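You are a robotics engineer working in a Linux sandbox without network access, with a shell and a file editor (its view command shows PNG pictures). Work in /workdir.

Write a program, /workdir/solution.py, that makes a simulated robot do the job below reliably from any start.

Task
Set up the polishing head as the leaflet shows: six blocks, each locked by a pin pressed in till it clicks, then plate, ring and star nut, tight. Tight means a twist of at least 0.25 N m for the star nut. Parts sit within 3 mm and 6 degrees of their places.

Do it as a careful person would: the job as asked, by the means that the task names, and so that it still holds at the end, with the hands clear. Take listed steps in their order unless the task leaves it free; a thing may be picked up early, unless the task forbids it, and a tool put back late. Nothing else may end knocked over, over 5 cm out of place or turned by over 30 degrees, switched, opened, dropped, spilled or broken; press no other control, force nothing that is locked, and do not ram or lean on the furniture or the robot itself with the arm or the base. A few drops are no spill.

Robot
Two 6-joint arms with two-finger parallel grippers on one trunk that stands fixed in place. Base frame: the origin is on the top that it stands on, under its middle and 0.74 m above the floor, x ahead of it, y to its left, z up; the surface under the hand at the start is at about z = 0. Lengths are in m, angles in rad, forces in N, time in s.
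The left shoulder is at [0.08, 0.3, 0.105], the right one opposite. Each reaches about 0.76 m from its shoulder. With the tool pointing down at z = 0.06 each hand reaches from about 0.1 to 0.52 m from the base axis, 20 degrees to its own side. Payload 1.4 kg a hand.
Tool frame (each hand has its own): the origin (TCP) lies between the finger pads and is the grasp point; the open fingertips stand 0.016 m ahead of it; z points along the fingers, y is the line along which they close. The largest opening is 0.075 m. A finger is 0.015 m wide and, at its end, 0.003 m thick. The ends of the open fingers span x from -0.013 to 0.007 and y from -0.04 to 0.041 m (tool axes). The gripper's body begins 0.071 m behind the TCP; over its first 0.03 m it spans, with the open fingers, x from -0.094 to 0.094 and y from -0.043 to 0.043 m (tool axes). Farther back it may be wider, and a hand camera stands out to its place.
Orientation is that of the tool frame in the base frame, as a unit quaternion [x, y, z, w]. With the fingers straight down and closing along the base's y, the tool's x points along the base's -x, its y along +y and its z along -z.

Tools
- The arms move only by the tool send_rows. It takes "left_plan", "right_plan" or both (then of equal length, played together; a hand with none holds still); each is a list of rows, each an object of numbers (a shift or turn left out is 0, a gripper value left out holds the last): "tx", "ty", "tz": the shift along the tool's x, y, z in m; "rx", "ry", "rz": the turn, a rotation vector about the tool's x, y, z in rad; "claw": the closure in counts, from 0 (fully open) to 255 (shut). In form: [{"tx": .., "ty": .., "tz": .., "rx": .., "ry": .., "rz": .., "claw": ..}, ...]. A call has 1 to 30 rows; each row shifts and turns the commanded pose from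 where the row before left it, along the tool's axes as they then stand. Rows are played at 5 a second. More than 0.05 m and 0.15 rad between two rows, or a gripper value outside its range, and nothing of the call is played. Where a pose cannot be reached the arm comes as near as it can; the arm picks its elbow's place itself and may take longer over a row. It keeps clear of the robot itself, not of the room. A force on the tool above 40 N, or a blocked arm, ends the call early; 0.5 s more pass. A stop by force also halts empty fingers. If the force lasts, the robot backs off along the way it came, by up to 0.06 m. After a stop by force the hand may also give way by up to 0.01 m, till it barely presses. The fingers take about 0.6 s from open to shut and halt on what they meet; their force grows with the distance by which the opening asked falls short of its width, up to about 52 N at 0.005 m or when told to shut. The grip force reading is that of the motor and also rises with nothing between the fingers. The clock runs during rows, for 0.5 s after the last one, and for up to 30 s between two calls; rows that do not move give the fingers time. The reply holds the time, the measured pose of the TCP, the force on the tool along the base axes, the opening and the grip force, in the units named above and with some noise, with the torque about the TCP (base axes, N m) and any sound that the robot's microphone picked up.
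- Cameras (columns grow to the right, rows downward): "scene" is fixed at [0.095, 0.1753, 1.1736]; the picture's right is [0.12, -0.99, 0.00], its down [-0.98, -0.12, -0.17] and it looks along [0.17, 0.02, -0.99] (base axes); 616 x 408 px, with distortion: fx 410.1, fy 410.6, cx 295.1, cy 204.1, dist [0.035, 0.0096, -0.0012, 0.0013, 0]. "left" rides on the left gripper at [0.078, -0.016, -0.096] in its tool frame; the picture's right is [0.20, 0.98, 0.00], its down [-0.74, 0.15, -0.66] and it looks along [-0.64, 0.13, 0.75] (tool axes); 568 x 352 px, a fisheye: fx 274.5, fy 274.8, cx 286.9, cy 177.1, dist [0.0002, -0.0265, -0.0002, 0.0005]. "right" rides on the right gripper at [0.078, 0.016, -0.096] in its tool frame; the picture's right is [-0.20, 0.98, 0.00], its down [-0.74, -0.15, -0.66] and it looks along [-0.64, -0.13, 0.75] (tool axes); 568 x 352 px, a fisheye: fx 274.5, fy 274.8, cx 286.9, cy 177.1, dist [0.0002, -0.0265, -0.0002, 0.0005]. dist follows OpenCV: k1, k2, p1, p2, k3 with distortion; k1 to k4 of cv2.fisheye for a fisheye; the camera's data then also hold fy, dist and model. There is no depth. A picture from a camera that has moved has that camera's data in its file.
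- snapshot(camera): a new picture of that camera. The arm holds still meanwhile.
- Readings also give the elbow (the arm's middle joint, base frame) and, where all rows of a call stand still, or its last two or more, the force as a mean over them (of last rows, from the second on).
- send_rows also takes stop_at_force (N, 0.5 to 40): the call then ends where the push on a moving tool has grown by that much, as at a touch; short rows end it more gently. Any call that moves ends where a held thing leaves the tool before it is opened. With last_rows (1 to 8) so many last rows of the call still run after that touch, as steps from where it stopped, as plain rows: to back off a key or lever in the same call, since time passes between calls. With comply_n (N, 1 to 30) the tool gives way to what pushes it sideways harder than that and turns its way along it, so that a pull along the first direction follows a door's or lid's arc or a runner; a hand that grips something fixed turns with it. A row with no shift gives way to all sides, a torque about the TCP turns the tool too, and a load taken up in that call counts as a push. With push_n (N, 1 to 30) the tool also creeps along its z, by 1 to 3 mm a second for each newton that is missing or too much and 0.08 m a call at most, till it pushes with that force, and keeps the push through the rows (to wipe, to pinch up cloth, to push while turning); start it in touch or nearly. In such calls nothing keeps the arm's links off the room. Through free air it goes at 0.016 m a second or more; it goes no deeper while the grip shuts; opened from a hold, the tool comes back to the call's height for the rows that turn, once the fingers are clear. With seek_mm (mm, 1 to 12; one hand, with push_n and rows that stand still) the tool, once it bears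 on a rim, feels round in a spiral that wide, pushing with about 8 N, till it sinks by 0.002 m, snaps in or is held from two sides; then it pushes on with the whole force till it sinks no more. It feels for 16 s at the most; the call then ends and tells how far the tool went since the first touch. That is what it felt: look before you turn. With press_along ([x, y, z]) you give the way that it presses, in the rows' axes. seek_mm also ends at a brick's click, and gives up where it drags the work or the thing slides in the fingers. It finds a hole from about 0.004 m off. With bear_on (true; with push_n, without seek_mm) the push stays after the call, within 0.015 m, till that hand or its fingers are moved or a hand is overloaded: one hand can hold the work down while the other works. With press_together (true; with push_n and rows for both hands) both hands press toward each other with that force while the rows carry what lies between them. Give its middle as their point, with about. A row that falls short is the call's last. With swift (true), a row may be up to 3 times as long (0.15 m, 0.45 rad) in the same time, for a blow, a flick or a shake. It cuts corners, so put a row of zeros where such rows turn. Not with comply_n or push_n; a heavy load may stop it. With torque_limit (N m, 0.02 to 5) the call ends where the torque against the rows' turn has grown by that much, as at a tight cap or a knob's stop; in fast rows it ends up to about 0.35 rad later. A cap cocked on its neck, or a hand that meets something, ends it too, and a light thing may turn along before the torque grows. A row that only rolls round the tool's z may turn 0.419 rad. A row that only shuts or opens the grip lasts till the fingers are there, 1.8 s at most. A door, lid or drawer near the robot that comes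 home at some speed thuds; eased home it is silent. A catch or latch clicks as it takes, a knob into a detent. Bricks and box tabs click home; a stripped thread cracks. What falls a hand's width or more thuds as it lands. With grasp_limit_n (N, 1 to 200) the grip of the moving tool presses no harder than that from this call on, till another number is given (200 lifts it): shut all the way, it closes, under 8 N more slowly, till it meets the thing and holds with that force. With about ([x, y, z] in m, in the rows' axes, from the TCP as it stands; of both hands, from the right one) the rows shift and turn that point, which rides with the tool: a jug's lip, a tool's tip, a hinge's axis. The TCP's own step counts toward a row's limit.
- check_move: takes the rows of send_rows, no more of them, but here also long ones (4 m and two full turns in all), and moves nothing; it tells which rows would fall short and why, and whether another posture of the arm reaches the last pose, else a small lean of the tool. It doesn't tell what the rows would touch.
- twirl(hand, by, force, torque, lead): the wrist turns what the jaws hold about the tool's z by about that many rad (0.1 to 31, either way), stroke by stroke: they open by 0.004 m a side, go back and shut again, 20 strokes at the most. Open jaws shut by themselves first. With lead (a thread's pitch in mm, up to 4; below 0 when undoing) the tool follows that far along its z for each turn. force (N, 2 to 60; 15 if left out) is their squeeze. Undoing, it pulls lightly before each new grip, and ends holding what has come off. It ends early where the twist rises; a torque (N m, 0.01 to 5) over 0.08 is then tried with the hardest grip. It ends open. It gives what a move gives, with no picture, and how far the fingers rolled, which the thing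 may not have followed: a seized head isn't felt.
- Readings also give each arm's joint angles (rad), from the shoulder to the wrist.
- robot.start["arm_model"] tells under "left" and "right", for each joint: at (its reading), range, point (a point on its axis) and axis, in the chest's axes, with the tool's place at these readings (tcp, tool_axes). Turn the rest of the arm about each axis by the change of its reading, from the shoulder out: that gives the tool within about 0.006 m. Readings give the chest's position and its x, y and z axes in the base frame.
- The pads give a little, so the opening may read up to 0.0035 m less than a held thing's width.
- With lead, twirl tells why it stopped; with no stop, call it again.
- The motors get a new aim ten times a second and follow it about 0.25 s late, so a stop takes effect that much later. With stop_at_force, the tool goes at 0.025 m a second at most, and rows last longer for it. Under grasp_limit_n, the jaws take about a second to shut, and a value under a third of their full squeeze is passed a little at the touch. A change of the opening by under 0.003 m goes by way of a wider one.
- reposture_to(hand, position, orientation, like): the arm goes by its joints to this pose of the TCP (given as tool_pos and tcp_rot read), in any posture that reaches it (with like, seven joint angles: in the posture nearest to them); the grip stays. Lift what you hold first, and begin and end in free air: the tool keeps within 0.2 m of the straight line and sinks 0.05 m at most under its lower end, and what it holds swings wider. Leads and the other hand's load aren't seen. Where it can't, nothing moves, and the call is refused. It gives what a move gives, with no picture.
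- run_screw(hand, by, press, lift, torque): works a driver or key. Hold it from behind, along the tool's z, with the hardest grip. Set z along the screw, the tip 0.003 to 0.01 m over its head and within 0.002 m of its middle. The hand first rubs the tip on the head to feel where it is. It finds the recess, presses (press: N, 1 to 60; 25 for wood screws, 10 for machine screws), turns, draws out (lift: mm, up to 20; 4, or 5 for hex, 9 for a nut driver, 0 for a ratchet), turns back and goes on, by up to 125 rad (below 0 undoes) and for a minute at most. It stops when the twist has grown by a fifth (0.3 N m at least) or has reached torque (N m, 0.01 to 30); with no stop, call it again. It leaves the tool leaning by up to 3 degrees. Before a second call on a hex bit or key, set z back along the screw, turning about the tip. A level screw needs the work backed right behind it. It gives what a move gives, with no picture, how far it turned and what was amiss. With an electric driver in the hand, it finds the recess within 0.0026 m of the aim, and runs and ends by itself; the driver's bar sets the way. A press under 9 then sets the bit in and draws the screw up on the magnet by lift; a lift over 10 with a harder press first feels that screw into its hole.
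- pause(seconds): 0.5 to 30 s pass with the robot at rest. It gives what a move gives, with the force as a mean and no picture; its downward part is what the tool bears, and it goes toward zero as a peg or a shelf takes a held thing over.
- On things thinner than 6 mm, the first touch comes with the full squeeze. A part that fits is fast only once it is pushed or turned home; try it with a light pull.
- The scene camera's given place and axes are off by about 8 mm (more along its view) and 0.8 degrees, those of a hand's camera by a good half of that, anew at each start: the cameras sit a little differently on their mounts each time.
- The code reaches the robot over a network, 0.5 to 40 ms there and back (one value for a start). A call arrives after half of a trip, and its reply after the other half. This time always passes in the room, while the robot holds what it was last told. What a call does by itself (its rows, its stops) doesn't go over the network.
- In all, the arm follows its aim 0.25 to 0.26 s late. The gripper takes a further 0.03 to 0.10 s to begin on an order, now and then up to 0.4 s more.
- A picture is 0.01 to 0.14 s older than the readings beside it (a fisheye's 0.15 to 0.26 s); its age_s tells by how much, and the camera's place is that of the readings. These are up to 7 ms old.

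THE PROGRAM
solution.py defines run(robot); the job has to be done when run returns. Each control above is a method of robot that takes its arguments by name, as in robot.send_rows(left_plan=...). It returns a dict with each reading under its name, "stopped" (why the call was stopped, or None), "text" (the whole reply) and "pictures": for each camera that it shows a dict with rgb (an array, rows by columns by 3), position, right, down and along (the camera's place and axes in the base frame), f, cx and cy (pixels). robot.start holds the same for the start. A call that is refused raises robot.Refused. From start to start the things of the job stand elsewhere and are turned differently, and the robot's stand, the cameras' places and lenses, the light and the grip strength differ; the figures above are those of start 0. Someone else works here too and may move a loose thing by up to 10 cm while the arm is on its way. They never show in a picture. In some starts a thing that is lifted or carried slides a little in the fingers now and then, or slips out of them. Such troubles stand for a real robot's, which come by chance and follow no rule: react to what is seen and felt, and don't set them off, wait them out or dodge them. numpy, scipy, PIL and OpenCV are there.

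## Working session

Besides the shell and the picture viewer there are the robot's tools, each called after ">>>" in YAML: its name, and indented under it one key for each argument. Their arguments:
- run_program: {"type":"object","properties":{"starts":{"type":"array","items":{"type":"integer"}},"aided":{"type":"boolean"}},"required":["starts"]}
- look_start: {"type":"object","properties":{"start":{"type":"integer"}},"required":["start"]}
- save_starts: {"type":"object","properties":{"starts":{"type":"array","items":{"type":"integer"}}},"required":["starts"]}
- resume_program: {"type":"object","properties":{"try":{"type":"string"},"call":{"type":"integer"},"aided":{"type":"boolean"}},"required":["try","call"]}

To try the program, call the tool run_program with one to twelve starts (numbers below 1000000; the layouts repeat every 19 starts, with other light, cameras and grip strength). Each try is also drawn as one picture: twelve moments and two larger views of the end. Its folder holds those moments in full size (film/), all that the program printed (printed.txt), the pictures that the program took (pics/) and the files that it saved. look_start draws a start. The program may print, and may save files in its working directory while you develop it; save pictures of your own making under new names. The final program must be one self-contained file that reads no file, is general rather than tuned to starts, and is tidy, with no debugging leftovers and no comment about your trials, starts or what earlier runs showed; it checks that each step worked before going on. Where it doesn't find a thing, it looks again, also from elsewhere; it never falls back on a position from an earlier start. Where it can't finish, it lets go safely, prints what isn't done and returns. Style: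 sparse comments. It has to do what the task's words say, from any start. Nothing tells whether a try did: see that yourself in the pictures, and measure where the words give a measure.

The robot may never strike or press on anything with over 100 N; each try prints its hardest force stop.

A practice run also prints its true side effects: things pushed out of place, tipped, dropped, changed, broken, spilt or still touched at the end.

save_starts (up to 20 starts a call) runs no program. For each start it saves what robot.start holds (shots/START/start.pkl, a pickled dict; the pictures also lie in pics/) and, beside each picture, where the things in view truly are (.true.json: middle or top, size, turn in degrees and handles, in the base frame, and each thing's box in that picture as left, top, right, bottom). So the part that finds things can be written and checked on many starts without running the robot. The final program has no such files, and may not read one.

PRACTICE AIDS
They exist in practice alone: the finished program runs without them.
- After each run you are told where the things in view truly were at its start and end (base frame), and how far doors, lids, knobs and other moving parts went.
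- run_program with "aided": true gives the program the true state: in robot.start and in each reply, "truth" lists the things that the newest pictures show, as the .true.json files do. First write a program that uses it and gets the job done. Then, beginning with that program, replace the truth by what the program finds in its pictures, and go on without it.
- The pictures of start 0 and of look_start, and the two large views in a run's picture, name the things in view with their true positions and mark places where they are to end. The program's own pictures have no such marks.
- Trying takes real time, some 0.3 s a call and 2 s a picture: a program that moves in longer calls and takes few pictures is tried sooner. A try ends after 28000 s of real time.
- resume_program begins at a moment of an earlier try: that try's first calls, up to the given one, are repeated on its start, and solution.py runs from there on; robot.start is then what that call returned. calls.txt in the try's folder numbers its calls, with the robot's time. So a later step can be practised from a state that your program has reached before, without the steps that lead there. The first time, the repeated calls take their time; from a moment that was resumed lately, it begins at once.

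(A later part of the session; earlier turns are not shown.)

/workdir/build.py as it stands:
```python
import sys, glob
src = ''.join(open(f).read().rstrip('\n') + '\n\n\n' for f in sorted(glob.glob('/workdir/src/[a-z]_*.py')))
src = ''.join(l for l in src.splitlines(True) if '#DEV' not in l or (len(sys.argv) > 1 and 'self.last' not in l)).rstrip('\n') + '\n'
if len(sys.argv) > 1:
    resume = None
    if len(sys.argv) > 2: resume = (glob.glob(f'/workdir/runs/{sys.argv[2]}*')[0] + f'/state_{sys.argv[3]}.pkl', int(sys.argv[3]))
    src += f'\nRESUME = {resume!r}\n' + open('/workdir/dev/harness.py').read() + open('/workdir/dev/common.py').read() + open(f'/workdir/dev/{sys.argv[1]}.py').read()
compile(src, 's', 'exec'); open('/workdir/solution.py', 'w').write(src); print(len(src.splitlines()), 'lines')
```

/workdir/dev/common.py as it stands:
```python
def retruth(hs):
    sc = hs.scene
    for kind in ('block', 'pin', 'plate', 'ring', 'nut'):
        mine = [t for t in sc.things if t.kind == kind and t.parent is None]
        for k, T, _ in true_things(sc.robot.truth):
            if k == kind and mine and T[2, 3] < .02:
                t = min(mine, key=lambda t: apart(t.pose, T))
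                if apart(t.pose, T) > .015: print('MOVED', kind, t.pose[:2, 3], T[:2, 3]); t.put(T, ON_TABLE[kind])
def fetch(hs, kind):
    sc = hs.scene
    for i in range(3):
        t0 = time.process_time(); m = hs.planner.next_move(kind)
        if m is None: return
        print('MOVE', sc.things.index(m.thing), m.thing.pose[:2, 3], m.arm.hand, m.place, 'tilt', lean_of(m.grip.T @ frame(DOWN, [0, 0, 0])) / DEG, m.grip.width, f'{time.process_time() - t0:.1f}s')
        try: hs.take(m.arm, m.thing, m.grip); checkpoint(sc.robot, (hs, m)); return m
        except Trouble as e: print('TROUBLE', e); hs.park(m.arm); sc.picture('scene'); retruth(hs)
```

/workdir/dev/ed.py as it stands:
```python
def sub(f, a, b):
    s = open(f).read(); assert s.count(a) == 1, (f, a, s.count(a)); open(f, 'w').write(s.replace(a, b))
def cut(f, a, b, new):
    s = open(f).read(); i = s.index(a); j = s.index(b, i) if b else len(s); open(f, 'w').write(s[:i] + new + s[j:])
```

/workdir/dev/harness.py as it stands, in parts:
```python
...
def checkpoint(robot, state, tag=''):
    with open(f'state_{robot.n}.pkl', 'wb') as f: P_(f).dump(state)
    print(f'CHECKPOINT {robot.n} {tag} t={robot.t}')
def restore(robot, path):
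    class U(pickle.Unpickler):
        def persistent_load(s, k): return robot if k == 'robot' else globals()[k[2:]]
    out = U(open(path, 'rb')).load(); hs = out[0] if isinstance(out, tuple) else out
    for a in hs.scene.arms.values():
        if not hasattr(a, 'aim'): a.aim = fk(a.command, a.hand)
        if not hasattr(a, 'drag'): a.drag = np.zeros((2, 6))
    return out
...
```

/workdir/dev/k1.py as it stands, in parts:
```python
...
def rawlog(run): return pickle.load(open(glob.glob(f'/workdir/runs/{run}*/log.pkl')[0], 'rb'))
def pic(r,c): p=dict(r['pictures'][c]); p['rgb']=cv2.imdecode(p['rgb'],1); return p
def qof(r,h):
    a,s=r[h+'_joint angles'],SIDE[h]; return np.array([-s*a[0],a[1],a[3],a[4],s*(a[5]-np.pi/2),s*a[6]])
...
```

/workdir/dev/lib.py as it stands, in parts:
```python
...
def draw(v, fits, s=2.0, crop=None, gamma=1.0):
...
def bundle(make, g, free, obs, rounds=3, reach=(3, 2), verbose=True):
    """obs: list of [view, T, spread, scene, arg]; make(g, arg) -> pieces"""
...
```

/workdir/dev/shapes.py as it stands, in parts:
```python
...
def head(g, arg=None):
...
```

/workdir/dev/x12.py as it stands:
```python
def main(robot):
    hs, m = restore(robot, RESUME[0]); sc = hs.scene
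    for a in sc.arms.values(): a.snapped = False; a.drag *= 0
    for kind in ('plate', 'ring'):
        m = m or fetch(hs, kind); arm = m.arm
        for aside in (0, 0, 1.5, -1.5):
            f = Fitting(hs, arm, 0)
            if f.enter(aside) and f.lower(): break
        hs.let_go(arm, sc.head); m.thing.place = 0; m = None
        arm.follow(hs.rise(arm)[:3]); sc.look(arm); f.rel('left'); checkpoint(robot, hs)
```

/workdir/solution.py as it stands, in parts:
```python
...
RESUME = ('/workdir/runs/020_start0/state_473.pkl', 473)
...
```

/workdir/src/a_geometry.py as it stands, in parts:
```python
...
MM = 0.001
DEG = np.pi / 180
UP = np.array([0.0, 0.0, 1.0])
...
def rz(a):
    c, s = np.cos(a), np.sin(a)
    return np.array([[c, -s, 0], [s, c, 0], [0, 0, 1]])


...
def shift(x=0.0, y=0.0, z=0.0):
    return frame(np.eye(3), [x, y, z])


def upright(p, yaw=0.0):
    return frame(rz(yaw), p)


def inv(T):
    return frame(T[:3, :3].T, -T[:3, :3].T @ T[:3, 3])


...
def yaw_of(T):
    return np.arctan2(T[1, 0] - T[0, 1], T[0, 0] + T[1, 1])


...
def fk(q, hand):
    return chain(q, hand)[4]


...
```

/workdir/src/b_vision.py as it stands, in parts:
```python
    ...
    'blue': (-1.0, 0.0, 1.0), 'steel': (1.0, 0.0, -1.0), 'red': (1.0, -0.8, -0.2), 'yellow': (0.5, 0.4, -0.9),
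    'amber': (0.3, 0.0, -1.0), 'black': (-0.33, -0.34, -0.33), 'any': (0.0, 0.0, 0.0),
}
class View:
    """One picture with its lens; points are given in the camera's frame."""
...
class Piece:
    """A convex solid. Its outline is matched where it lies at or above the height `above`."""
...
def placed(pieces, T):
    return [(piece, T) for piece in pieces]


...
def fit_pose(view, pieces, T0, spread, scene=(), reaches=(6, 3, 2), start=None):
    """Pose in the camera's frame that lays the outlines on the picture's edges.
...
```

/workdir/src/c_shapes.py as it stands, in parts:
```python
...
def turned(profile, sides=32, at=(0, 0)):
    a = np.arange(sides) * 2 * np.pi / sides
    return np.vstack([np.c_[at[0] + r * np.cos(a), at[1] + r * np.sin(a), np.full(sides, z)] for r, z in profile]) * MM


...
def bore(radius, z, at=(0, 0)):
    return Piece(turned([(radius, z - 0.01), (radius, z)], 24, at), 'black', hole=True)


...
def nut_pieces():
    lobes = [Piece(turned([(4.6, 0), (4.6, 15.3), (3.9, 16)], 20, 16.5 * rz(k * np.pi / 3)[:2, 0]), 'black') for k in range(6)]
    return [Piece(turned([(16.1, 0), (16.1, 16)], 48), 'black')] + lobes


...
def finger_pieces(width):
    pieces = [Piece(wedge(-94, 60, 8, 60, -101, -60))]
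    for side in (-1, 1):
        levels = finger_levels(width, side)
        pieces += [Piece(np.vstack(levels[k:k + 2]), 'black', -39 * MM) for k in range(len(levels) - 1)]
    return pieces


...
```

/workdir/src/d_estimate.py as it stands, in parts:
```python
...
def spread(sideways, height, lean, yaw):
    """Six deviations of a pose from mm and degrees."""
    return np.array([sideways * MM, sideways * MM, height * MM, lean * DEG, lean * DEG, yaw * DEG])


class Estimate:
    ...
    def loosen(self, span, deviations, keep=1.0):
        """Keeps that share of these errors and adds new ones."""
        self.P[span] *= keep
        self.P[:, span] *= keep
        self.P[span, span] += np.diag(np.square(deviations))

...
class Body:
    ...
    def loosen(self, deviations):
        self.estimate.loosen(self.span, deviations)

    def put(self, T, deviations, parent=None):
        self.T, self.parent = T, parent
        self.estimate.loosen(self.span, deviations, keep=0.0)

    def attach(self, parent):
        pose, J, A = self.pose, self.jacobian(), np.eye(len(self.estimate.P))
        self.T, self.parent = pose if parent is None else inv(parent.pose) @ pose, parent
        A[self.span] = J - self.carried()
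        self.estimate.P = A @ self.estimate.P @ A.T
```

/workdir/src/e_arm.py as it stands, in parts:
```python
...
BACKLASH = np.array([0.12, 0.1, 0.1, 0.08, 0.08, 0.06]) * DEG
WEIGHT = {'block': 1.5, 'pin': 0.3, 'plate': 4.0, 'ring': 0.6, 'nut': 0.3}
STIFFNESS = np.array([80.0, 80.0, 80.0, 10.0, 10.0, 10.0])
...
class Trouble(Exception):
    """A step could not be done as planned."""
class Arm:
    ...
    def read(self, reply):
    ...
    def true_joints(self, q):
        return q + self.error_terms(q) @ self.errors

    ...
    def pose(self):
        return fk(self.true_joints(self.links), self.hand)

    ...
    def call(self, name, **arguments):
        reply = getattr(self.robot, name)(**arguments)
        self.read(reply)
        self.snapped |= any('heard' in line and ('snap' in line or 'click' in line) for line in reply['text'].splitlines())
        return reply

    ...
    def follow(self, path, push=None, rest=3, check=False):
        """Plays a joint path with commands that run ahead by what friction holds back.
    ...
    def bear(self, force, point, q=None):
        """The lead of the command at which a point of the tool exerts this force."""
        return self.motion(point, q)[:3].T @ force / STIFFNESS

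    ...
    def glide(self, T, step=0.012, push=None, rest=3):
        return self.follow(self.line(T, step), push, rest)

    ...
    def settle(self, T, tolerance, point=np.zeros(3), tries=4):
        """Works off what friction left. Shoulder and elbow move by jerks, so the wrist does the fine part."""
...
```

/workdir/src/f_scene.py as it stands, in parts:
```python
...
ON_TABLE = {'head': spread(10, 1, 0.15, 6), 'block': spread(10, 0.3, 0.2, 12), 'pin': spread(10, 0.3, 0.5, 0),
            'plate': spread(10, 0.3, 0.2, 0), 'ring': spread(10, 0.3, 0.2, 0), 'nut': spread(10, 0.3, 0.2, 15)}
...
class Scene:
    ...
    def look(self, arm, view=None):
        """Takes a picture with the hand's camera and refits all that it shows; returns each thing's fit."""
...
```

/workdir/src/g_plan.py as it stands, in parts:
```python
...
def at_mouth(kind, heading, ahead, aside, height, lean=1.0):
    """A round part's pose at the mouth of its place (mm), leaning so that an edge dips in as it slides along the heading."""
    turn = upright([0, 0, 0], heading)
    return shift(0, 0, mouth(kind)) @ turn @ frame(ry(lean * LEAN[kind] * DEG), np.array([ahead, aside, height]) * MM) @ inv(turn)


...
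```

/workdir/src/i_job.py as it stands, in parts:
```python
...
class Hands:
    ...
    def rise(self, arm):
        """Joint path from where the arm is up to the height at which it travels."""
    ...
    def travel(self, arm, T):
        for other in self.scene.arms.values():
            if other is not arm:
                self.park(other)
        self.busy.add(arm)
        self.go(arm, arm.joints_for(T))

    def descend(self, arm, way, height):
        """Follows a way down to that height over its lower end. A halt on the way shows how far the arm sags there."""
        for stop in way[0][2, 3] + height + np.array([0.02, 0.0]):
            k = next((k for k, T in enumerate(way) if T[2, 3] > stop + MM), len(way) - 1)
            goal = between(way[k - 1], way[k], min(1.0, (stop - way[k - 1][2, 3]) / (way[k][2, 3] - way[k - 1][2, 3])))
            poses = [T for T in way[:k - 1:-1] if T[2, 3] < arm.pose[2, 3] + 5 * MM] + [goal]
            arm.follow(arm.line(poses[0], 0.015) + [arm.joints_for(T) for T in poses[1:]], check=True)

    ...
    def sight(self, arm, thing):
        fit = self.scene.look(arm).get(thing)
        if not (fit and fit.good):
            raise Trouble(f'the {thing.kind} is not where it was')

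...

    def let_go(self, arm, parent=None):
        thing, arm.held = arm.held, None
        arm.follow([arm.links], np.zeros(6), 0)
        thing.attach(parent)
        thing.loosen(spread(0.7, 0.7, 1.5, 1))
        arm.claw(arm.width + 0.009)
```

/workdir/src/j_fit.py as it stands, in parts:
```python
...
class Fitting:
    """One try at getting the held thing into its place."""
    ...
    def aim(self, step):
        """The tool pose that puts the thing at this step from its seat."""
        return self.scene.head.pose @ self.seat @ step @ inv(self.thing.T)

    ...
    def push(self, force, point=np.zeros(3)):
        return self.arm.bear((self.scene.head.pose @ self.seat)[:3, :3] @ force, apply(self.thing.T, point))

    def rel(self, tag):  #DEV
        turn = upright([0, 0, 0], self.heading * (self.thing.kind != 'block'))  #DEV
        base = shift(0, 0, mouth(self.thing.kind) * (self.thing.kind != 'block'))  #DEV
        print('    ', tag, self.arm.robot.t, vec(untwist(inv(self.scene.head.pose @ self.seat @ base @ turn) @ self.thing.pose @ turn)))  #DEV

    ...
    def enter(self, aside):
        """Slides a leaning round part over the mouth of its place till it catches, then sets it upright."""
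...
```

View /workdir/v/a.png

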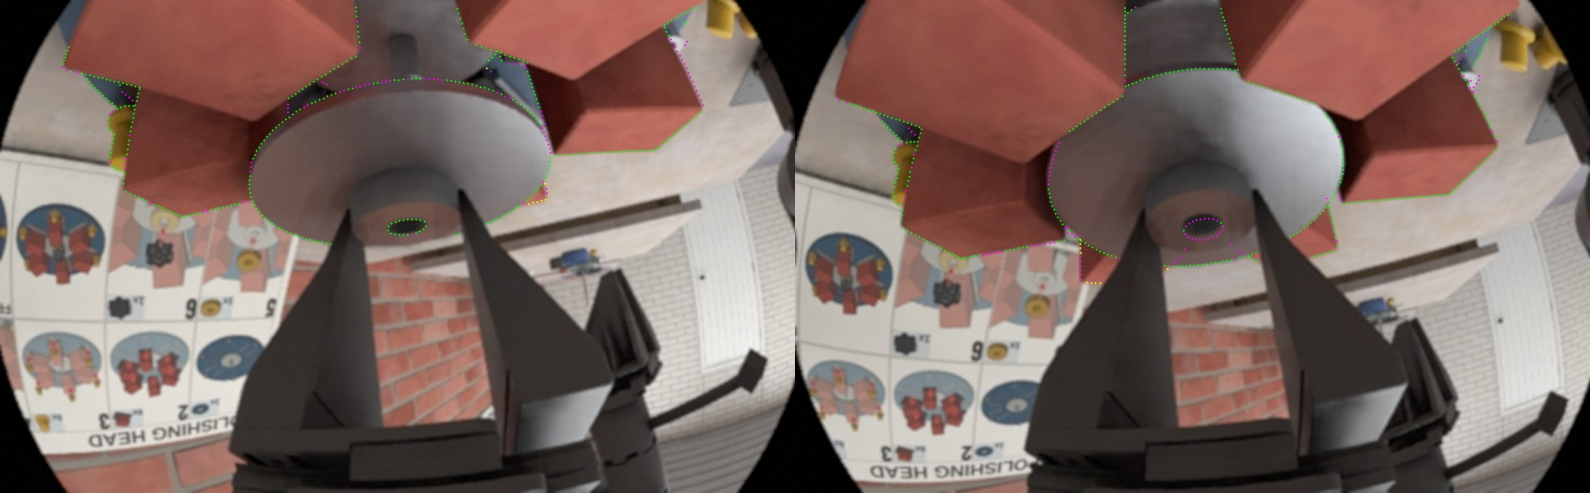

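```bash
cd /workdir; sed -i "s/a.snapped = False; a.drag \*= 0/a.snapped = False; a.drag *= 0; a.resume()/" dev/x12.py; sed -i "s/'plate': 4.0/'plate': 3.0/" src/e_arm.py; python3 build.py x12 020 473
```

```text
1420 lines
```

>>> resume_program:
  try: "runs/020_start0"
  call: 473
  aided: true

```text
start 0: the program ran to its end; ended at 974 s after 87 calls; force stops 0; side effects: none; picture: runs/025_start0/film.png
truly, at the start (base frame, m): polishing head middle [0.336, 0.141, 0.04], turned -85.0 degrees; abrasive block middle [0.255, 0.341, 0.029], turned 178.0 degrees; abrasive block middle [0.133, 0.468, 0.029], turned 149.0 degrees; abrasive block middle [0.264, 0.606, 0.029], turned 96.0 degrees; abrasive block middle [0.408, 0.356, 0.029], turned 40.0 degrees; abrasive block middle [0.347, 0.472, 0.029], turned -40.0 degrees; abrasive block middle [0.462, 0.475, 0.029], turned 94.0 degrees; clamp plate middle [0.438, -0.139, 0.008], turned -13.0 degrees; water ring middle [0.468, -0.241, 0.006], turned -103.0 degrees; lock pin middle [0.179, -0.07, 0.021], turned -109.0 degrees; lock pin middle [0.161, -0.121, 0.021], turned -109.0 degrees; lock pin middle [0.292, -0.329, 0.017], turned -169.0 degrees; lock pin middle [0.23, -0.088, 0.021], turned -109.0 degrees; lock pin middle [0.212, -0.139, 0.021], turned -109.0 degrees; lock pin middle [0.315, -0.252, 0.017], turned 117.0 degrees; star nut middle [0.403, -0.335, 0.008], turned -25.0 degrees
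truly, at the end (base frame, m): polishing head middle [0.336, 0.141, 0.04], turned -85.0 degrees; abrasive block middle [0.263, 0.175, 0.061], turned 155.0 degrees; abrasive block middle [0.403, 0.187, 0.061], turned 35.0 degrees; abrasive block middle [0.41, 0.106, 0.061], turned -25.0 degrees; abrasive block middle [0.343, 0.059, 0.061], turned -86.0 degrees; abrasive block middle [0.269, 0.094, 0.061], turned -145.0 degrees; abrasive block middle [0.33, 0.222, 0.061], turned 95.0 degrees; clamp plate middle [0.336, 0.14, 0.05], turned 34.0 degrees; water ring middle [0.336, 0.14, 0.064], turned -39.0 degrees; lock pin middle [0.164, 0.207, 0.014], turned -72.0 degrees; lock pin middle [0.347, 0.012, 0.053], turned -116.0 degrees; lock pin middle [0.234, 0.069, 0.059], turned -124.0 degrees; lock pin middle [0.443, 0.215, 0.05], turned -5.0 degrees; lock pin middle [0.454, 0.085, 0.05], turned -65.0 degrees; lock pin middle [0.123, 0.222, 0.012], turned 11.0 degrees; star nut middle [0.403, -0.335, 0.008], turned -25.0 degrees
0/0 bl4:0.93/1 pl7:0.85/0 bl1:0.69/1 bl3:0.65/0 pi12:0.81/0
     seen 897.7 [ 0.8  1.6 20.2  0.2 -8.2  0.4]
     settled 902.1 [ 0.5  0.4 19.8  0.3 -8.2  0.3]
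     between 904.1 [-2.4  1.6  3.   0.2 -8.5 -0. ]
     down 905.3 [-3.1  1.8 -0.   0.1 -8.7  0. ]
     slid 906.6 [  0.3   1.7 -13.    0.5  -7.8   0.2]
     upright 908.8 [ -0.8   2.3 -13.9   0.5   1.    0.4]
  [515] look right 1.5s bl5:0.88/1 bl4:0.82/2 pl7:0.76/0 bl1:0.81/2 bl3:0.56/0! pi12:0.94/0 bl6:0.68/1 bl2:0.48/0!
     seen 908.8 [  1.2  -0.4 -12.7   0.5   2.7  -0.4]
  [517] look right 0.5s bl4:0.87/1 bl5:0.90/2 pl7:0.75/2 bl3:0.53/1! bl1:0.82/0 bl6:0.48/0!
     lowered 912.4 [  2.8  -0.6 -35.9  -0.    0.5  -0.1]
  [521] look right 0.7s he0:0.71/0! bl4:0.95/2 bl5:0.89/2 pl7:0.85/1 bl3:0.59/0! bl1:0.73/1 pi12:0.94/1 bl2:0.48/1! bl6:0.63/1
     left 916.5 [  2.1  -0.2 -36.5   0.2   0.7   0.1]
CHECKPOINT 521  t=916.5
MOVE 8 [ 0.47 -0.25] right 0 tilt 29.99999999999999 0.04 0.7s
  [525] look right 0.1s nu13:0.86/2 ri8:0.85/1
  [530] look right 0.1s nu13:0.72/2 ri8:0.88/1
   grip miss [ 3.1 -0.3  0.  -0.  -0.8  0. ] gap 12.0
   width 0.0382 miss [ 0.7  0.9 -0.3  0.1 -0.2  0.1]
CHECKPOINT 537  t=939.8
  [540] look right 0.8s he0:0.89/1 ri8:0.70/1 bl5:1.00/1 bl4:0.98/1 pl7:0.88/1 bl1:0.76/1 bl3:0.86/1 pi12:0.94/1 bl6:0.94/1 bl2:0.86/0
  [545] look right 1.7s he0:0.82/0 ri8:0.60/0 bl5:1.00/1 bl4:0.97/1 pl7:0.82/1 bl3:0.61/1 bl1:0.68/1 pi12:0.85/0 bl2:0.78/1 bl6:0.89/1
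     hover 950.2 [-1.6  1.5  9.5  0.8  0.5  1.7]
  [547] look right 1.9s bl5:0.86/1 bl4:0.84/2 ri8:0.53/1! pl7:0.79/3 bl1:0.69/0 bl3:0.64/0 bl6:0.50/0! bl2:0.46/0!
     seen 954.5 [ -5.1   0.7   0.1  -0.1 -10.9   0.1]
     settled 960.4 [ -3.8  -0.    1.5   0.1 -11.5   0. ]
     down 961.4 [ -4.3   1.5   0.    0.  -11.8   0.2]
     slid 962.9 [  1.5   0.7  -8.7   0.1 -11.3   0.1]
     upright 965.4 [  0.4   1.6 -15.7   0.2   0.8   0.3]
  [554] look right 0.7s bl5:0.89/1 bl4:0.90/2 ri8:0.64/0 pl7:1.00/1 bl1:0.72/2 bl3:0.49/0! pi12:0.91/0! bl6:0.71/0 bl2:0.58/1!
     seen 965.4 [ -0.6  -0.3 -14.9  -1.2   0.3   0. ]
  [556] look right 1.7s bl5:0.84/1 bl4:0.91/2 ri8:0.60/0! pl7:1.00/0 bl1:0.74/1 bl3:0.51/0! bl6:0.63/0 bl2:0.53/1!
     lowered 967.8 [ -0.6   0.7 -20.    1.9  -0.5   1.9]
  [560] look right 0.8s he0:0.87/0 bl5:1.00/1 bl4:0.97/1 ri8:0.66/0 pl7:0.95/0 bl1:0.71/0 bl3:0.69/0 pi12:0.95/0 bl6:0.85/1 bl2:0.64/1
     left 973.9 [  0.    0.  -20.5   0.6  -0.1   2.2]
CHECKPOINT 560  t=973.9
END calls 560 sim 973.9 real 311 waiting 294
```

```bash
cd /workdir; python3 - <<'E'
import cv2, numpy as np
ims=[cv2.imread(f'runs/025_start0/fit_{n:04d}.jpg') for n in (530,547,556,560)]
c=[(im[100:480,370:800]) for im in ims]
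cv2.imwrite('v/a.png',cv2.resize(np.vstack([np.hstack(c[:2]),np.hstack(c[2:])]),None,fx=1.5,fy=1.5,interpolation=cv2.INTER_CUBIC))
E
```

```text
(no output)
```

View /workdir/v/a.png

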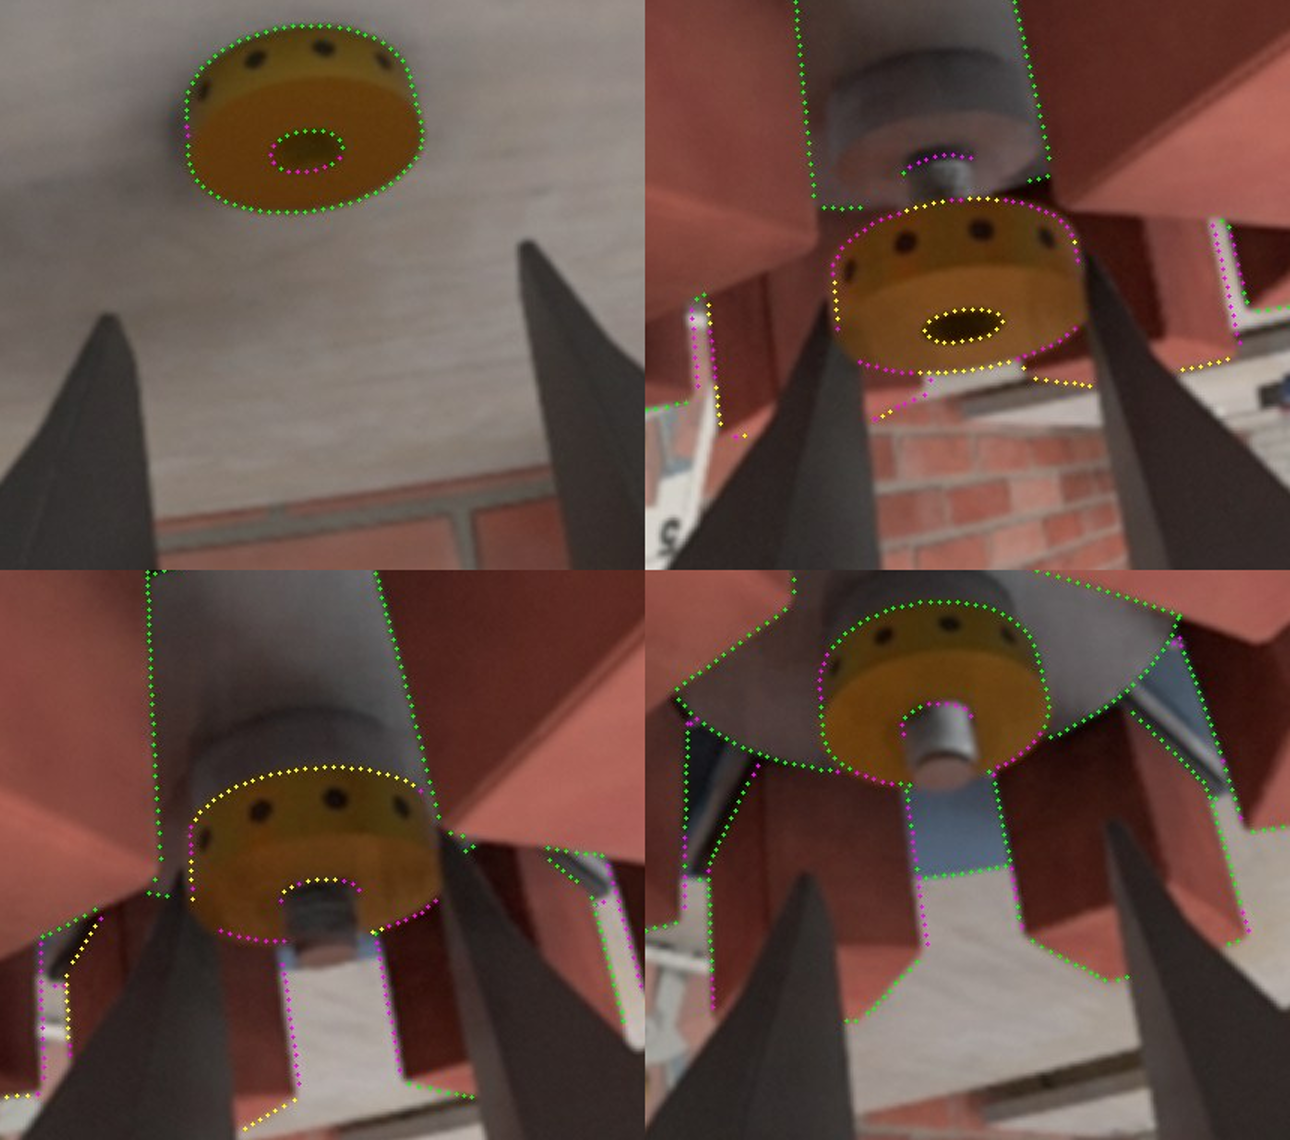

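```bash
cd /workdir; python3 - <<'E'
exec(open('dev/ed.py').read())
sub('src/b_vision.py',"'amber': (0.3, 0.0, -1.0)","'amber': (0.1, 0.8, -1.0)")
sub('src/i_job.py',"    def let_go(self",'''    def set_down(self, arm, spot):
        thing = arm.held
        stance = self.planner.stance(arm, thing, spot, inv(thing.T), arm.width + 0.012)
        if stance is None:
            raise Trouble(f'the {thing.kind} cannot be set down as it is held')
        self.travel(arm, stance.way[-1])
        self.sight(arm, thing)
        self.descend(arm, stance.way, 0.008)
        arm.settle(shift(0, 0, 0.006) @ stance.pose @ inv(thing.T), spread(3, 3, 1.5, 6), thing.T[:3, 3])
        arm.glide(shift(0, 0, -MM) @ stance.pose @ inv(thing.T), 0.003, arm.bear(-3 * UP, thing.T[:3, 3]))
        self.let_go(arm)
        thing.put(upright(thing.pose[:3, 3] * [1, 1, 0], yaw_of(thing.pose)), ON_TABLE[thing.kind])

    def let_go(self''')
E
cat > dev/x14.py <<'E'
def main(robot):
    hs = restore(robot, RESUME[0]); sc = hs.scene
    m = fetch(hs, 'nut')
    if m.place is None:
        print('spot', m.spot[:2, 3]); hs.set_down(m.arm, m.spot); m.arm.follow(hs.rise(m.arm)[:3]); sc.look(m.arm); checkpoint(robot, hs)
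        m = fetch(hs, 'nut')
    f = Fitting(hs, m.arm, 0); checkpoint(robot, (hs, f))
    print(f.enter(0)); checkpoint(robot, (hs, f))
E
python3 build.py x14 025 560
```

```text
1431 lines
```

>>> resume_program:
  try: "runs/025_start0"
  call: 560
  aided: true

```text
start 0: the program ran to its end; ended at 1072 s after 61 calls; force stops 0; side effects: ph nut is still touched; picture: runs/026_start0/film.png
truly, at the start (base frame, m): polishing head middle [0.336, 0.141, 0.04], turned -85.0 degrees; abrasive block middle [0.255, 0.341, 0.029], turned 178.0 degrees; abrasive block middle [0.133, 0.468, 0.029], turned 149.0 degrees; abrasive block middle [0.264, 0.606, 0.029], turned 96.0 degrees; abrasive block middle [0.408, 0.356, 0.029], turned 40.0 degrees; abrasive block middle [0.347, 0.472, 0.029], turned -40.0 degrees; abrasive block middle [0.462, 0.475, 0.029], turned 94.0 degrees; clamp plate middle [0.438, -0.139, 0.008], turned -13.0 degrees; water ring middle [0.468, -0.241, 0.006], turned -103.0 degrees; lock pin middle [0.179, -0.07, 0.021], turned -109.0 degrees; lock pin middle [0.161, -0.121, 0.021], turned -109.0 degrees; lock pin middle [0.292, -0.329, 0.017], turned -169.0 degrees; lock pin middle [0.23, -0.088, 0.021], turned -109.0 degrees; lock pin middle [0.212, -0.139, 0.021], turned -109.0 degrees; lock pin middle [0.315, -0.252, 0.017], turned 117.0 degrees; star nut middle [0.403, -0.335, 0.008], turned -25.0 degrees
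truly, at the end (base frame, m): polishing head middle [0.336, 0.141, 0.04], turned -85.0 degrees; abrasive block middle [0.263, 0.175, 0.061], turned 155.0 degrees; abrasive block middle [0.403, 0.187, 0.061], turned 35.0 degrees; abrasive block middle [0.41, 0.106, 0.061], turned -25.0 degrees; abrasive block middle [0.343, 0.059, 0.061], turned -86.0 degrees; abrasive block middle [0.269, 0.094, 0.061], turned -145.0 degrees; abrasive block middle [0.33, 0.222, 0.061], turned 95.0 degrees; clamp plate middle [0.336, 0.14, 0.05], turned 34.0 degrees; water ring middle [0.336, 0.14, 0.064], turned -39.0 degrees; lock pin middle [0.347, 0.012, 0.053], turned -116.0 degrees; lock pin middle [0.234, 0.069, 0.059], turned -124.0 degrees; lock pin middle [0.443, 0.215, 0.05], turned -5.0 degrees; lock pin middle [0.123, 0.222, 0.012], turned 11.0 degrees; star nut middle [0.34, 0.137, 0.087], turned 87.0 degrees; pin holder middle [0.187, -0.13, 0.007], turned -109.0 degrees; leaflet middle [0.685, 0.143, 0.133], turned -82.0 degrees
MOVE 13 [ 0.41 -0.34] right None tilt 14.999999999999995 0.0378 2.4s
  [564] look right 0.1s nu13:0.84/2
  [569] look right 0.1s nu13:0.80/2
   grip miss [ 0.7  0.1 -0.4 -0.1 -0.1  0.3] gap 12.0
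   width 0.0368 miss [ 0.4  0.5 -0.2  0.1 -0.   0.3]
CHECKPOINT 573  t=993.7
spot [0.16 0.02]
  [578] look right 0.7s he0:0.61/1 nu13:0.74/1 bl5:0.69/0 pi9:0.35/2! bl4:0.89/2 bl1:0.96/2 bl6:1.00/0
  [588] look right 0.5s he0:1.00/1 nu13:0.79/0 bl5:0.80/1! pi9:0.79/2 bl4:0.95/0 bl1:0.93/0
CHECKPOINT 588  t=1014.4
MOVE 13 [0.16 0.02] left 0 tilt 0.0 0.0378 0.3s
  [596] look left 0.8s he0:0.87/1 pi10:0.25/1! nu13:0.73/2 bl5:0.86/2 bl1:0.97/1 ri8:0.76/0 pl7:0.78/0 bl4:0.91/1 pi9:0.26/0! bl6:0.67/0! bl3:0.92/0 bl2:1.00/0
  [601] look left 0.5s nu13:0.71/2 pi10:0.09/0! bl5:0.84/1 bl1:0.73/1 bl4:0.93/1 bl3:0.71/0!
   grip miss [ 0.5  0.9 -0.5  0.1 -0.2 -0. ] gap 12.0
   width 0.0366 miss [-0.   1.2 -0.4  0.2 -0.  -0. ]
CHECKPOINT 604  t=1041.0
  [609] look left 2.6s he0:0.94/1 nu13:0.67/1 ri8:0.73/0 bl5:1.00/0 pl7:1.00/2 bl1:0.99/1 bl4:0.98/2 pi9:0.54/0! bl6:0.95/1 bl3:0.89/1 bl2:0.92/0
CHECKPOINT 613  t=1057.6
  [614] look left 2.4s he0:0.69/1 nu13:0.45/1! ri8:0.73/1 bl1:0.98/1 pl7:0.96/1 bl5:0.97/2 bl6:0.98/1 pi10:0.08/0! bl4:0.98/1 bl2:0.97/1 bl3:1.00/0
     hover 1057.6 [ 0.5  1.6 13.9 -0.  -0.2 -0.1]
  [616] look left 2.7s he0:0.85/0 nu13:0.35/1! bl1:1.00/1 ri8:0.65/0 bl5:0.96/2 pl7:0.85/1 bl6:0.96/1 pi10:0.06/0! bl4:0.87/0 bl2:1.00/1 bl3:0.98/1
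     seen 1062.4 [ -5.3  -1.    4.8  -0.1 -11.5  -0.2]
     settled 1066.5 [ -3.    0.4   4.6  -0.1 -12.1   0.2]
     down 1067.8 [ -6.6  -0.   -1.3  -0.  -11.3   0. ]
     slid 1069.5 [  5.6   0.4  -0.4   0.1 -12.7   0. ]
     upright 1072.3 [ 4.9 -1.  -2.2 -0.1 -1.1 -0.3]
  [621] look left 2.1s he0:0.92/1 nu13:0.20/1! ri8:0.83/0 bl1:0.98/1 pl7:0.98/1 bl5:0.95/1 bl6:0.92/1 bl4:0.94/1 bl2:0.99/0 bl3:0.91/0
     seen 1072.3 [ 6.2  0.1 -1.9  0.1 -1.4 -0.2]
False
CHECKPOINT 621  t=1072.3
END calls 621 sim 1072.3 real 139 waiting 122
```

```bash
cd /workdir; python3 - <<'E'
import cv2, numpy as np
ims=[cv2.imread(f'runs/026_start0/fit_{n:04d}.jpg') for n in (601,609,616,621)]
c=[(im[100:480,370:800]) for im in ims]
cv2.imwrite('v/a.png',cv2.resize(np.vstack([np.hstack(c[:2]),np.hstack(c[2:])]),None,fx=1.5,fy=1.5,interpolation=cv2.INTER_CUBIC))
E
cd dev; python3 - <<'E'
from k1 import *
L=rawlog('026')
print([t for t in L[-1][2]['truth'] if 'nut' in t['name']])
print([t for t in L[0][2]['truth'] if 'nut' in t['name'] or 'head' in t['name']])
E
```

```text
[{'name': 'star nut', 'centre': [0.34, 0.137, 0.087], 'size': [0.042, 0.038, 0.016], 'yaw': 87.0, 'tilt': 8, 'foot_top_z': [0.076, 0.098]}]
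[{'name': 'polishing head', 'centre': [0.336, 0.141, 0.04], 'size': [0.286, 0.286, 0.079], 'yaw': -85.0, 'tilt': 0, 'foot_top_z': [0.0, 0.079]}]
```

View /workdir/v/a.png

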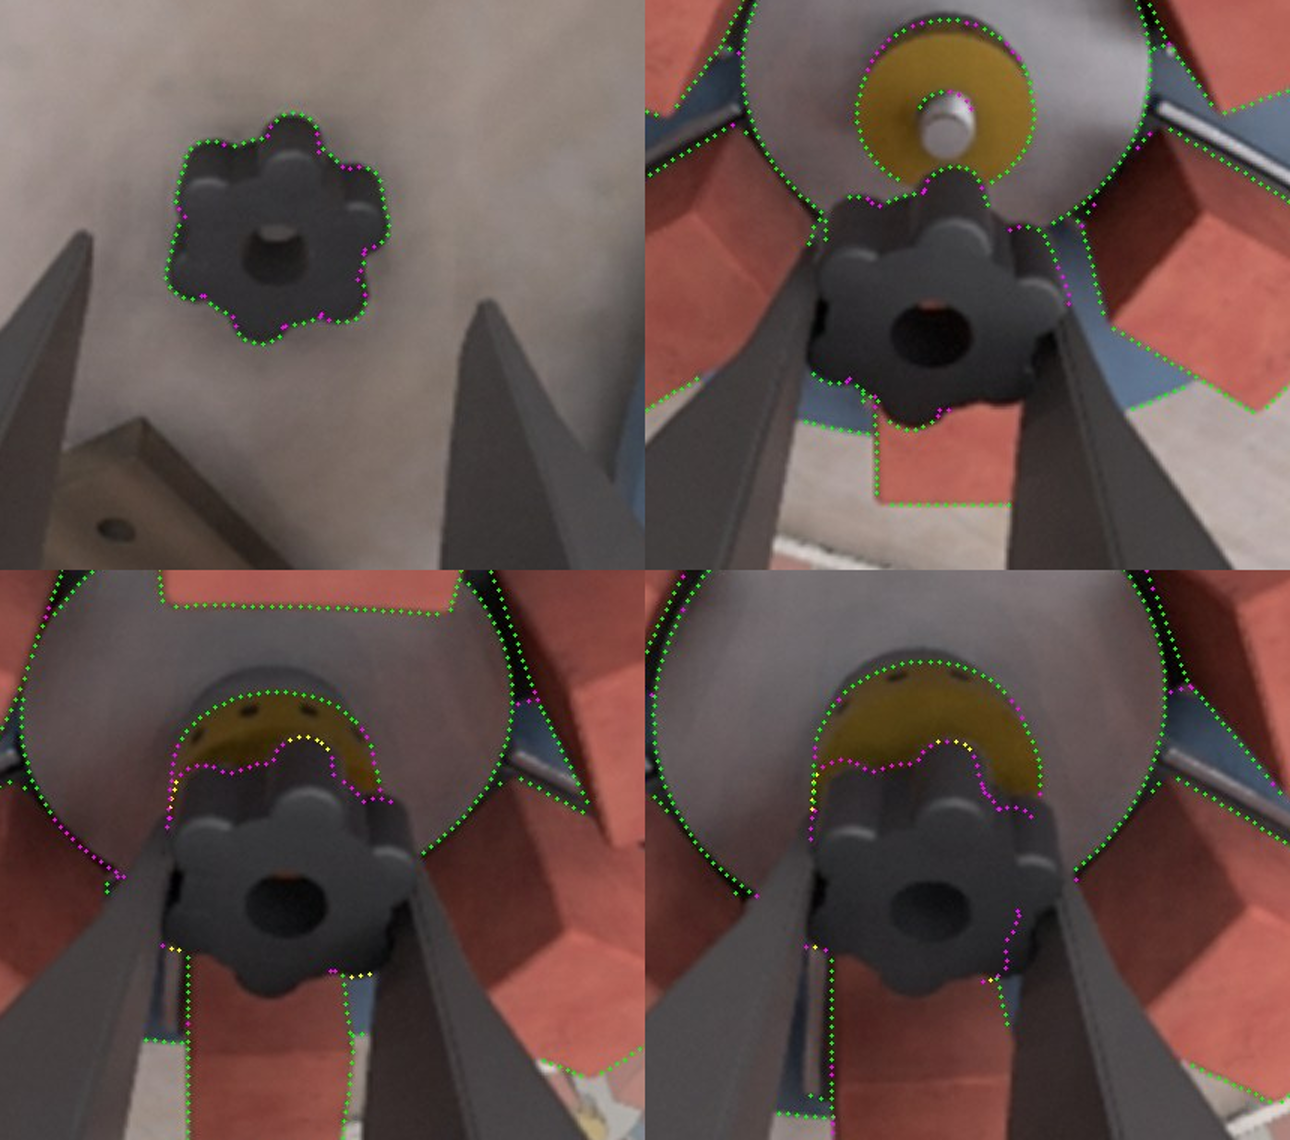

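```bash
cd /workdir/dev; cat > ba7.py <<'E'
from k1 import *
L=rawlog('026'); base=560
def make(g,arg):
    lobes=[Piece(turned([(g['rl'],g['z0']),(g['rl'],g['h']-.7),(g['rl']-.7,g['h'])],20,g['at']*rz(k*np.pi/3)[:2,0]),'black') for k in range(6)]
    return [Piece(turned([(g['rc'],0),(g['rc'],g['hc'])],48),'black')]+lobes+[Piece(turned([(g['rb'],g['hc']-.01),(g['rb'],g['hc'])],24),'any',hole=True)]
g=dict(rl=4.6,z0=0.,h=16.,at=16.5,rc=16.1,hc=16.,rb=6.3)
obs=[]
for st,hand,ns in ((573,'right',(564,569)),(604,'left',(596,601)),(613,'left',(609,614))):
    hs=restore(None,f'/workdir/runs/026_start0/state_{st}.pkl')[0]; arm=hs.scene.arms[hand]; nut=[t for t in hs.scene.things if t.kind=='nut'][0]; P=nut.pose
    for n in ns:
        v=View(pic(L[n-base][2],hand)); r=[x[2] for x in L[:n-base] if hand+'_tool_pos' in x[2]][-1]
        cam=fk(arm.true_joints(qof(r,hand)),hand)@arm.camera.T
        Z=inv(cam)@P if st!=613 else inv(arm.camera.T)@nut.T
        sc=placed(finger_pieces(round(r[hand+'_grip_width'],4)),inv(arm.camera.T))
        f=fit_pose(v,make(g,0),Z,spread(4,2,1,8),sc,(10,6,3,2)); print(n,f.share)
        obs.append([v,f.T,spread(3,1.0,1 if st!=613 else 4,5),sc,0,Z])
for k in range(2): g=bundle(make,g,['rl','at','rc','hc','rb','h'],obs,4)
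ims=[draw(o[0],[o[6]],4,420) for o in obs]
cv2.imwrite('/workdir/v/a.png',np.vstack([np.hstack(ims[:3]),np.hstack(ims[3:])]))
E
python3 ba7.py
```

```text
564 0.8266666666666667
569 0.8141592920353983
596 0.725
601 0.7636363636363637
609 0.6060606060606061
614 0.4444444444444444
{'rl': 5.9, 'z0': 0.0, 'h': 15.81, 'at': 14.95, 'rc': 16.07, 'hc': 16.11, 'rb': 6.27} med 0.179 sd [0.14 0.16 0.15 0.27 0.08 0.29] share [0.89 0.93 0.82 0.94 0.87 0.82]
{'rl': 5.9, 'z0': 0.0, 'h': 15.79, 'at': 14.95, 'rc': 16.07, 'hc': 16.1, 'rb': 6.27} med 0.174 sd [0.15 0.17 0.15 0.27 0.08 0.3 ] share [0.89 0.94 0.82 0.94 0.88 0.81]
```

View /workdir/v/a.png

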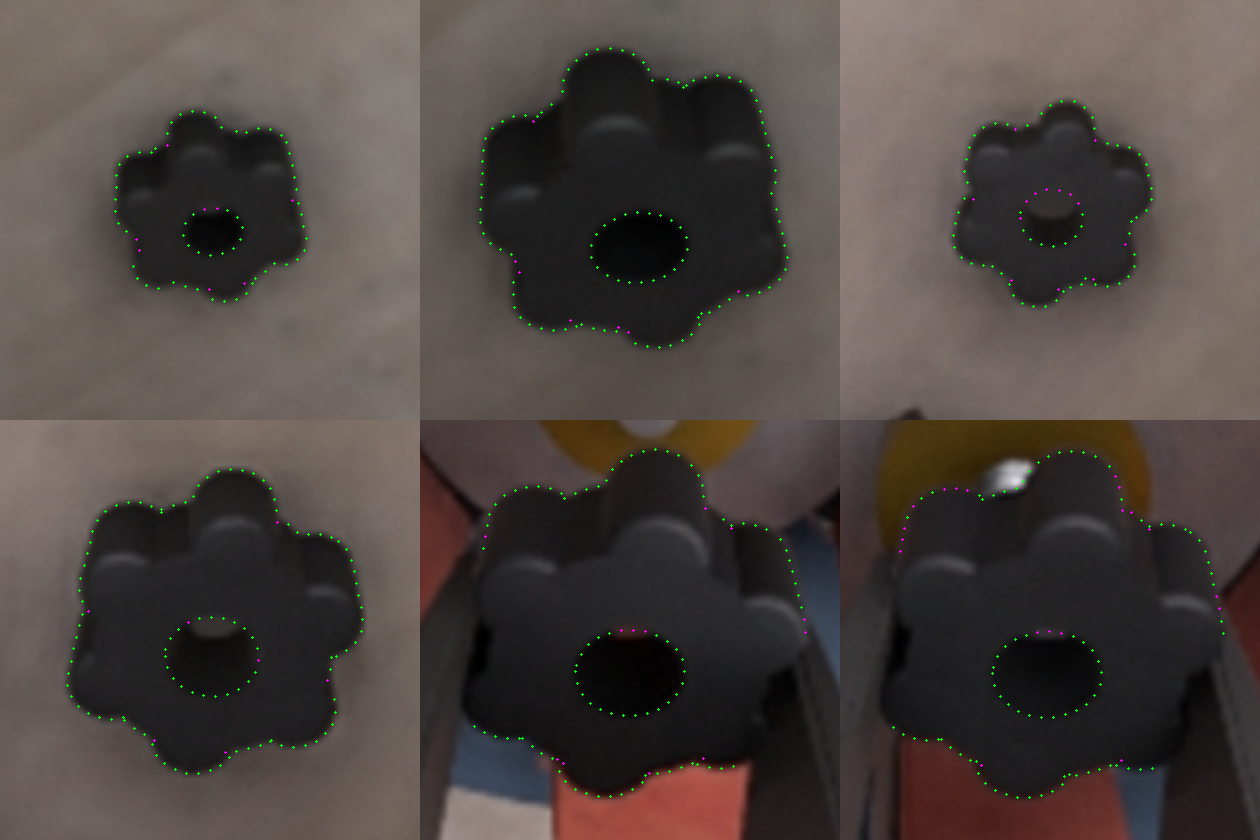

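```bash
cd /workdir; python3 - <<'E'
exec(open('dev/ed.py').read())
sub('src/b_vision.py',"'black': (-0.33, -0.34, -0.33)","'black': (-0.45, -0.45, 0.0)")
cut('src/c_shapes.py',"    lobes = [","\n\nSHAPES","""    lobes = [Piece(turned([(5.9, 0), (5.9, 15.2), (5.2, 15.9)], 20, 15 * rz(k * np.pi / 3)[:2, 0]), 'black') for k in range(6)]
    return [Piece(turned([(16.05, 0), (16.05, 16)], 48), 'black'), bore(6.27, 16)] + lobes
""")
E
cat > dev/x14.py <<'E'
def main(robot):
    hs, f = restore(robot, RESUME[0]); sc = hs.scene; arm = f.arm; foot = f.thing.T[:3, 3]
    def step(*a): return at_mouth('nut', f.heading, *a, 0)
    def see(tag):
        sc.look(arm); f.rel(tag); print('      ', [(t['centre'], t['yaw'], t['tilt']) for t in robot.truth if 'nut' in t['name']], arm.force, arm.reply[arm.hand + '_torque'])
    f.thing.loosen(spread(1, 1, 2, 2)); see('hover'); print('heading', f.heading / DEG, yaw_of(sc.head.pose @ f.seat) / DEG)
    arm.glide(f.aim(step(0, 0, 5)), .005); see('near')
    arm.settle(f.aim(step(0, 0, 4)), spread(.4, 2, 1, 6), foot); see('settled')
    arm.glide(f.aim(step(0, 0, -1)), .002, f.push(-3 * UP)); see('down')
    arm.glide(f.aim(step(0, 0, -3)), .002, f.push(-6 * UP)); see('pressed'); checkpoint(robot, (hs, f))
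    r = arm.call('twirl', hand=arm.hand, by=3.0, force=15, lead=1.75); arm.held = None; f.thing.attach(sc.head); f.thing.loosen(spread(1, 2, 2, 20)); see('twirled')
    checkpoint(robot, (hs, f))
E
python3 build.py x14 026 613
```

```text
1435 lines
```

>>> resume_program:
  try: "runs/026_start0"
  call: 613
  aided: true

```text
start 0: the program ran to its end; ended at 1102 s after 12 calls; force stops 0; side effects: ph nut is still touched; picture: runs/027_start0/film.png
truly, at the start (base frame, m): polishing head middle [0.336, 0.141, 0.04], turned -85.0 degrees; abrasive block middle [0.255, 0.341, 0.029], turned 178.0 degrees; abrasive block middle [0.133, 0.468, 0.029], turned 149.0 degrees; abrasive block middle [0.264, 0.606, 0.029], turned 96.0 degrees; abrasive block middle [0.408, 0.356, 0.029], turned 40.0 degrees; abrasive block middle [0.347, 0.472, 0.029], turned -40.0 degrees; abrasive block middle [0.462, 0.475, 0.029], turned 94.0 degrees; clamp plate middle [0.438, -0.139, 0.008], turned -13.0 degrees; water ring middle [0.468, -0.241, 0.006], turned -103.0 degrees; lock pin middle [0.179, -0.07, 0.021], turned -109.0 degrees; lock pin middle [0.161, -0.121, 0.021], turned -109.0 degrees; lock pin middle [0.292, -0.329, 0.017], turned -169.0 degrees; lock pin middle [0.23, -0.088, 0.021], turned -109.0 degrees; lock pin middle [0.212, -0.139, 0.021], turned -109.0 degrees; lock pin middle [0.315, -0.252, 0.017], turned 117.0 degrees; star nut middle [0.403, -0.335, 0.008], turned -25.0 degrees
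truly, at the end (base frame, m): polishing head middle [0.336, 0.141, 0.04], turned -85.0 degrees; abrasive block middle [0.263, 0.175, 0.061], turned 155.0 degrees; abrasive block middle [0.403, 0.187, 0.061], turned 35.0 degrees; abrasive block middle [0.41, 0.106, 0.061], turned -25.0 degrees; abrasive block middle [0.343, 0.059, 0.061], turned -86.0 degrees; abrasive block middle [0.269, 0.094, 0.061], turned -145.0 degrees; abrasive block middle [0.33, 0.222, 0.061], turned 95.0 degrees; clamp plate middle [0.336, 0.14, 0.05], turned 34.0 degrees; water ring middle [0.336, 0.14, 0.064], turned -39.0 degrees; lock pin middle [0.164, 0.207, 0.014], turned -72.0 degrees; lock pin middle [0.347, 0.012, 0.053], turned -116.0 degrees; lock pin middle [0.234, 0.069, 0.059], turned -124.0 degrees; lock pin middle [0.443, 0.215, 0.05], turned -5.0 degrees; lock pin middle [0.454, 0.085, 0.05], turned -65.0 degrees; lock pin middle [0.123, 0.222, 0.012], turned 11.0 degrees; star nut middle [0.336, 0.141, 0.086], turned -6.0 degrees
  [614] look left 0.9s he0:0.69/1 nu13:0.68/1 ri8:0.73/1 bl1:1.00/1 pl7:0.97/1 bl5:0.95/2 bl6:0.98/1 pi10:0.08/0! bl4:0.95/1 bl2:0.98/1 bl3:1.00/0
     hover 1057.6 [ 0.2  1.8 14.5  3.8  0.8  1.9]
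       [([0.336, 0.142, 0.102], 86.0, 7)] [ 4.66 -3.42  1.3 ] [0.0, 0.09, 0.02]
heading -116.36442781114741 82.44005681763784
  [616] look left 0.8s he0:0.96/1 nu13:0.71/1 ri8:0.75/0 bl1:1.00/1 pl7:0.97/1 bl5:0.96/2 bl6:0.96/1 pi10:0.08/0! bl4:0.96/0 bl2:0.97/0 bl3:0.98/1
     near 1060.5 [ 0.1 -2.5  4.8  1.   0.9  0.5]
       [([0.334, 0.138, 0.092], 84.0, 2)] [ 4.64 -3.85  0.89] [0.08, 0.02, 0.06]
  [619] look left 0.9s he0:0.97/1 nu13:0.74/0 ri8:0.73/0 bl1:1.00/1 pl7:0.97/1 bl5:0.94/2 bl6:0.97/1 pi10:0.11/0! bl4:1.00/0 bl2:0.99/1 bl3:1.00/1
     settled 1064.0 [-0.3 -0.4  3.6  0.4  0.6  1.4]
       [([0.335, 0.14, 0.091], 85.0, 1)] [ 3.68 -3.43  0.87] [0.0, -0.07, 0.06]
  [621] look left 0.8s he0:0.96/1 nu13:0.81/1 ri8:0.72/1 bl1:1.00/1 pl7:0.91/1 bl5:0.94/1 bl6:0.96/1 pi10:0.07/0! bl2:1.00/1 bl4:1.00/1 bl3:0.90/0
     down 1066.7 [ 0.4  0.3 -0.9 -0.2  0.3  0.6]
       [([0.336, 0.141, 0.086], 84.0, 0)] [ 5.09 -4.26  4.24] [0.29, 0.14, 0.08]
  [623] look left 0.9s he0:0.95/2 nu13:0.79/0 ri8:0.75/1 bl1:1.00/1 pl7:0.92/1 bl6:0.98/1 bl5:0.93/2 pi10:0.07/0! bl2:1.00/1 bl4:1.00/1 bl3:0.89/0
     pressed 1069.1 [ 0.6  0.4 -0.9  0.   0.1  0.3]
       [([0.336, 0.141, 0.086], 83.0, 0)] [ 4.87 -2.49  7.49] [0.04, 0.2, 0.12]
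CHECKPOINT 623  t=1069.1
  [624] twirl: fingers rolled: 1.623 | strokes: 5 | stopped: the arm has no room for the strokes
  [625] look left 1.0s he0:0.60/2 nu13:0.44/2! pl7:0.62/3 bl3:0.15/0! bl6:0.10/0! bl4:0.10/0! bl1:0.20/0!
     twirled 1102.3 [  -3.1   -4.5   -9.9    1.     3.4 -123.5]
       [([0.336, 0.141, 0.086], -6.0, 0)] [ 3.7 -2.   0.5] [-0.06, 0.08, 0.0]
CHECKPOINT 625  t=1102.3
END calls 625 sim 1102.3 real 127 waiting 122
```

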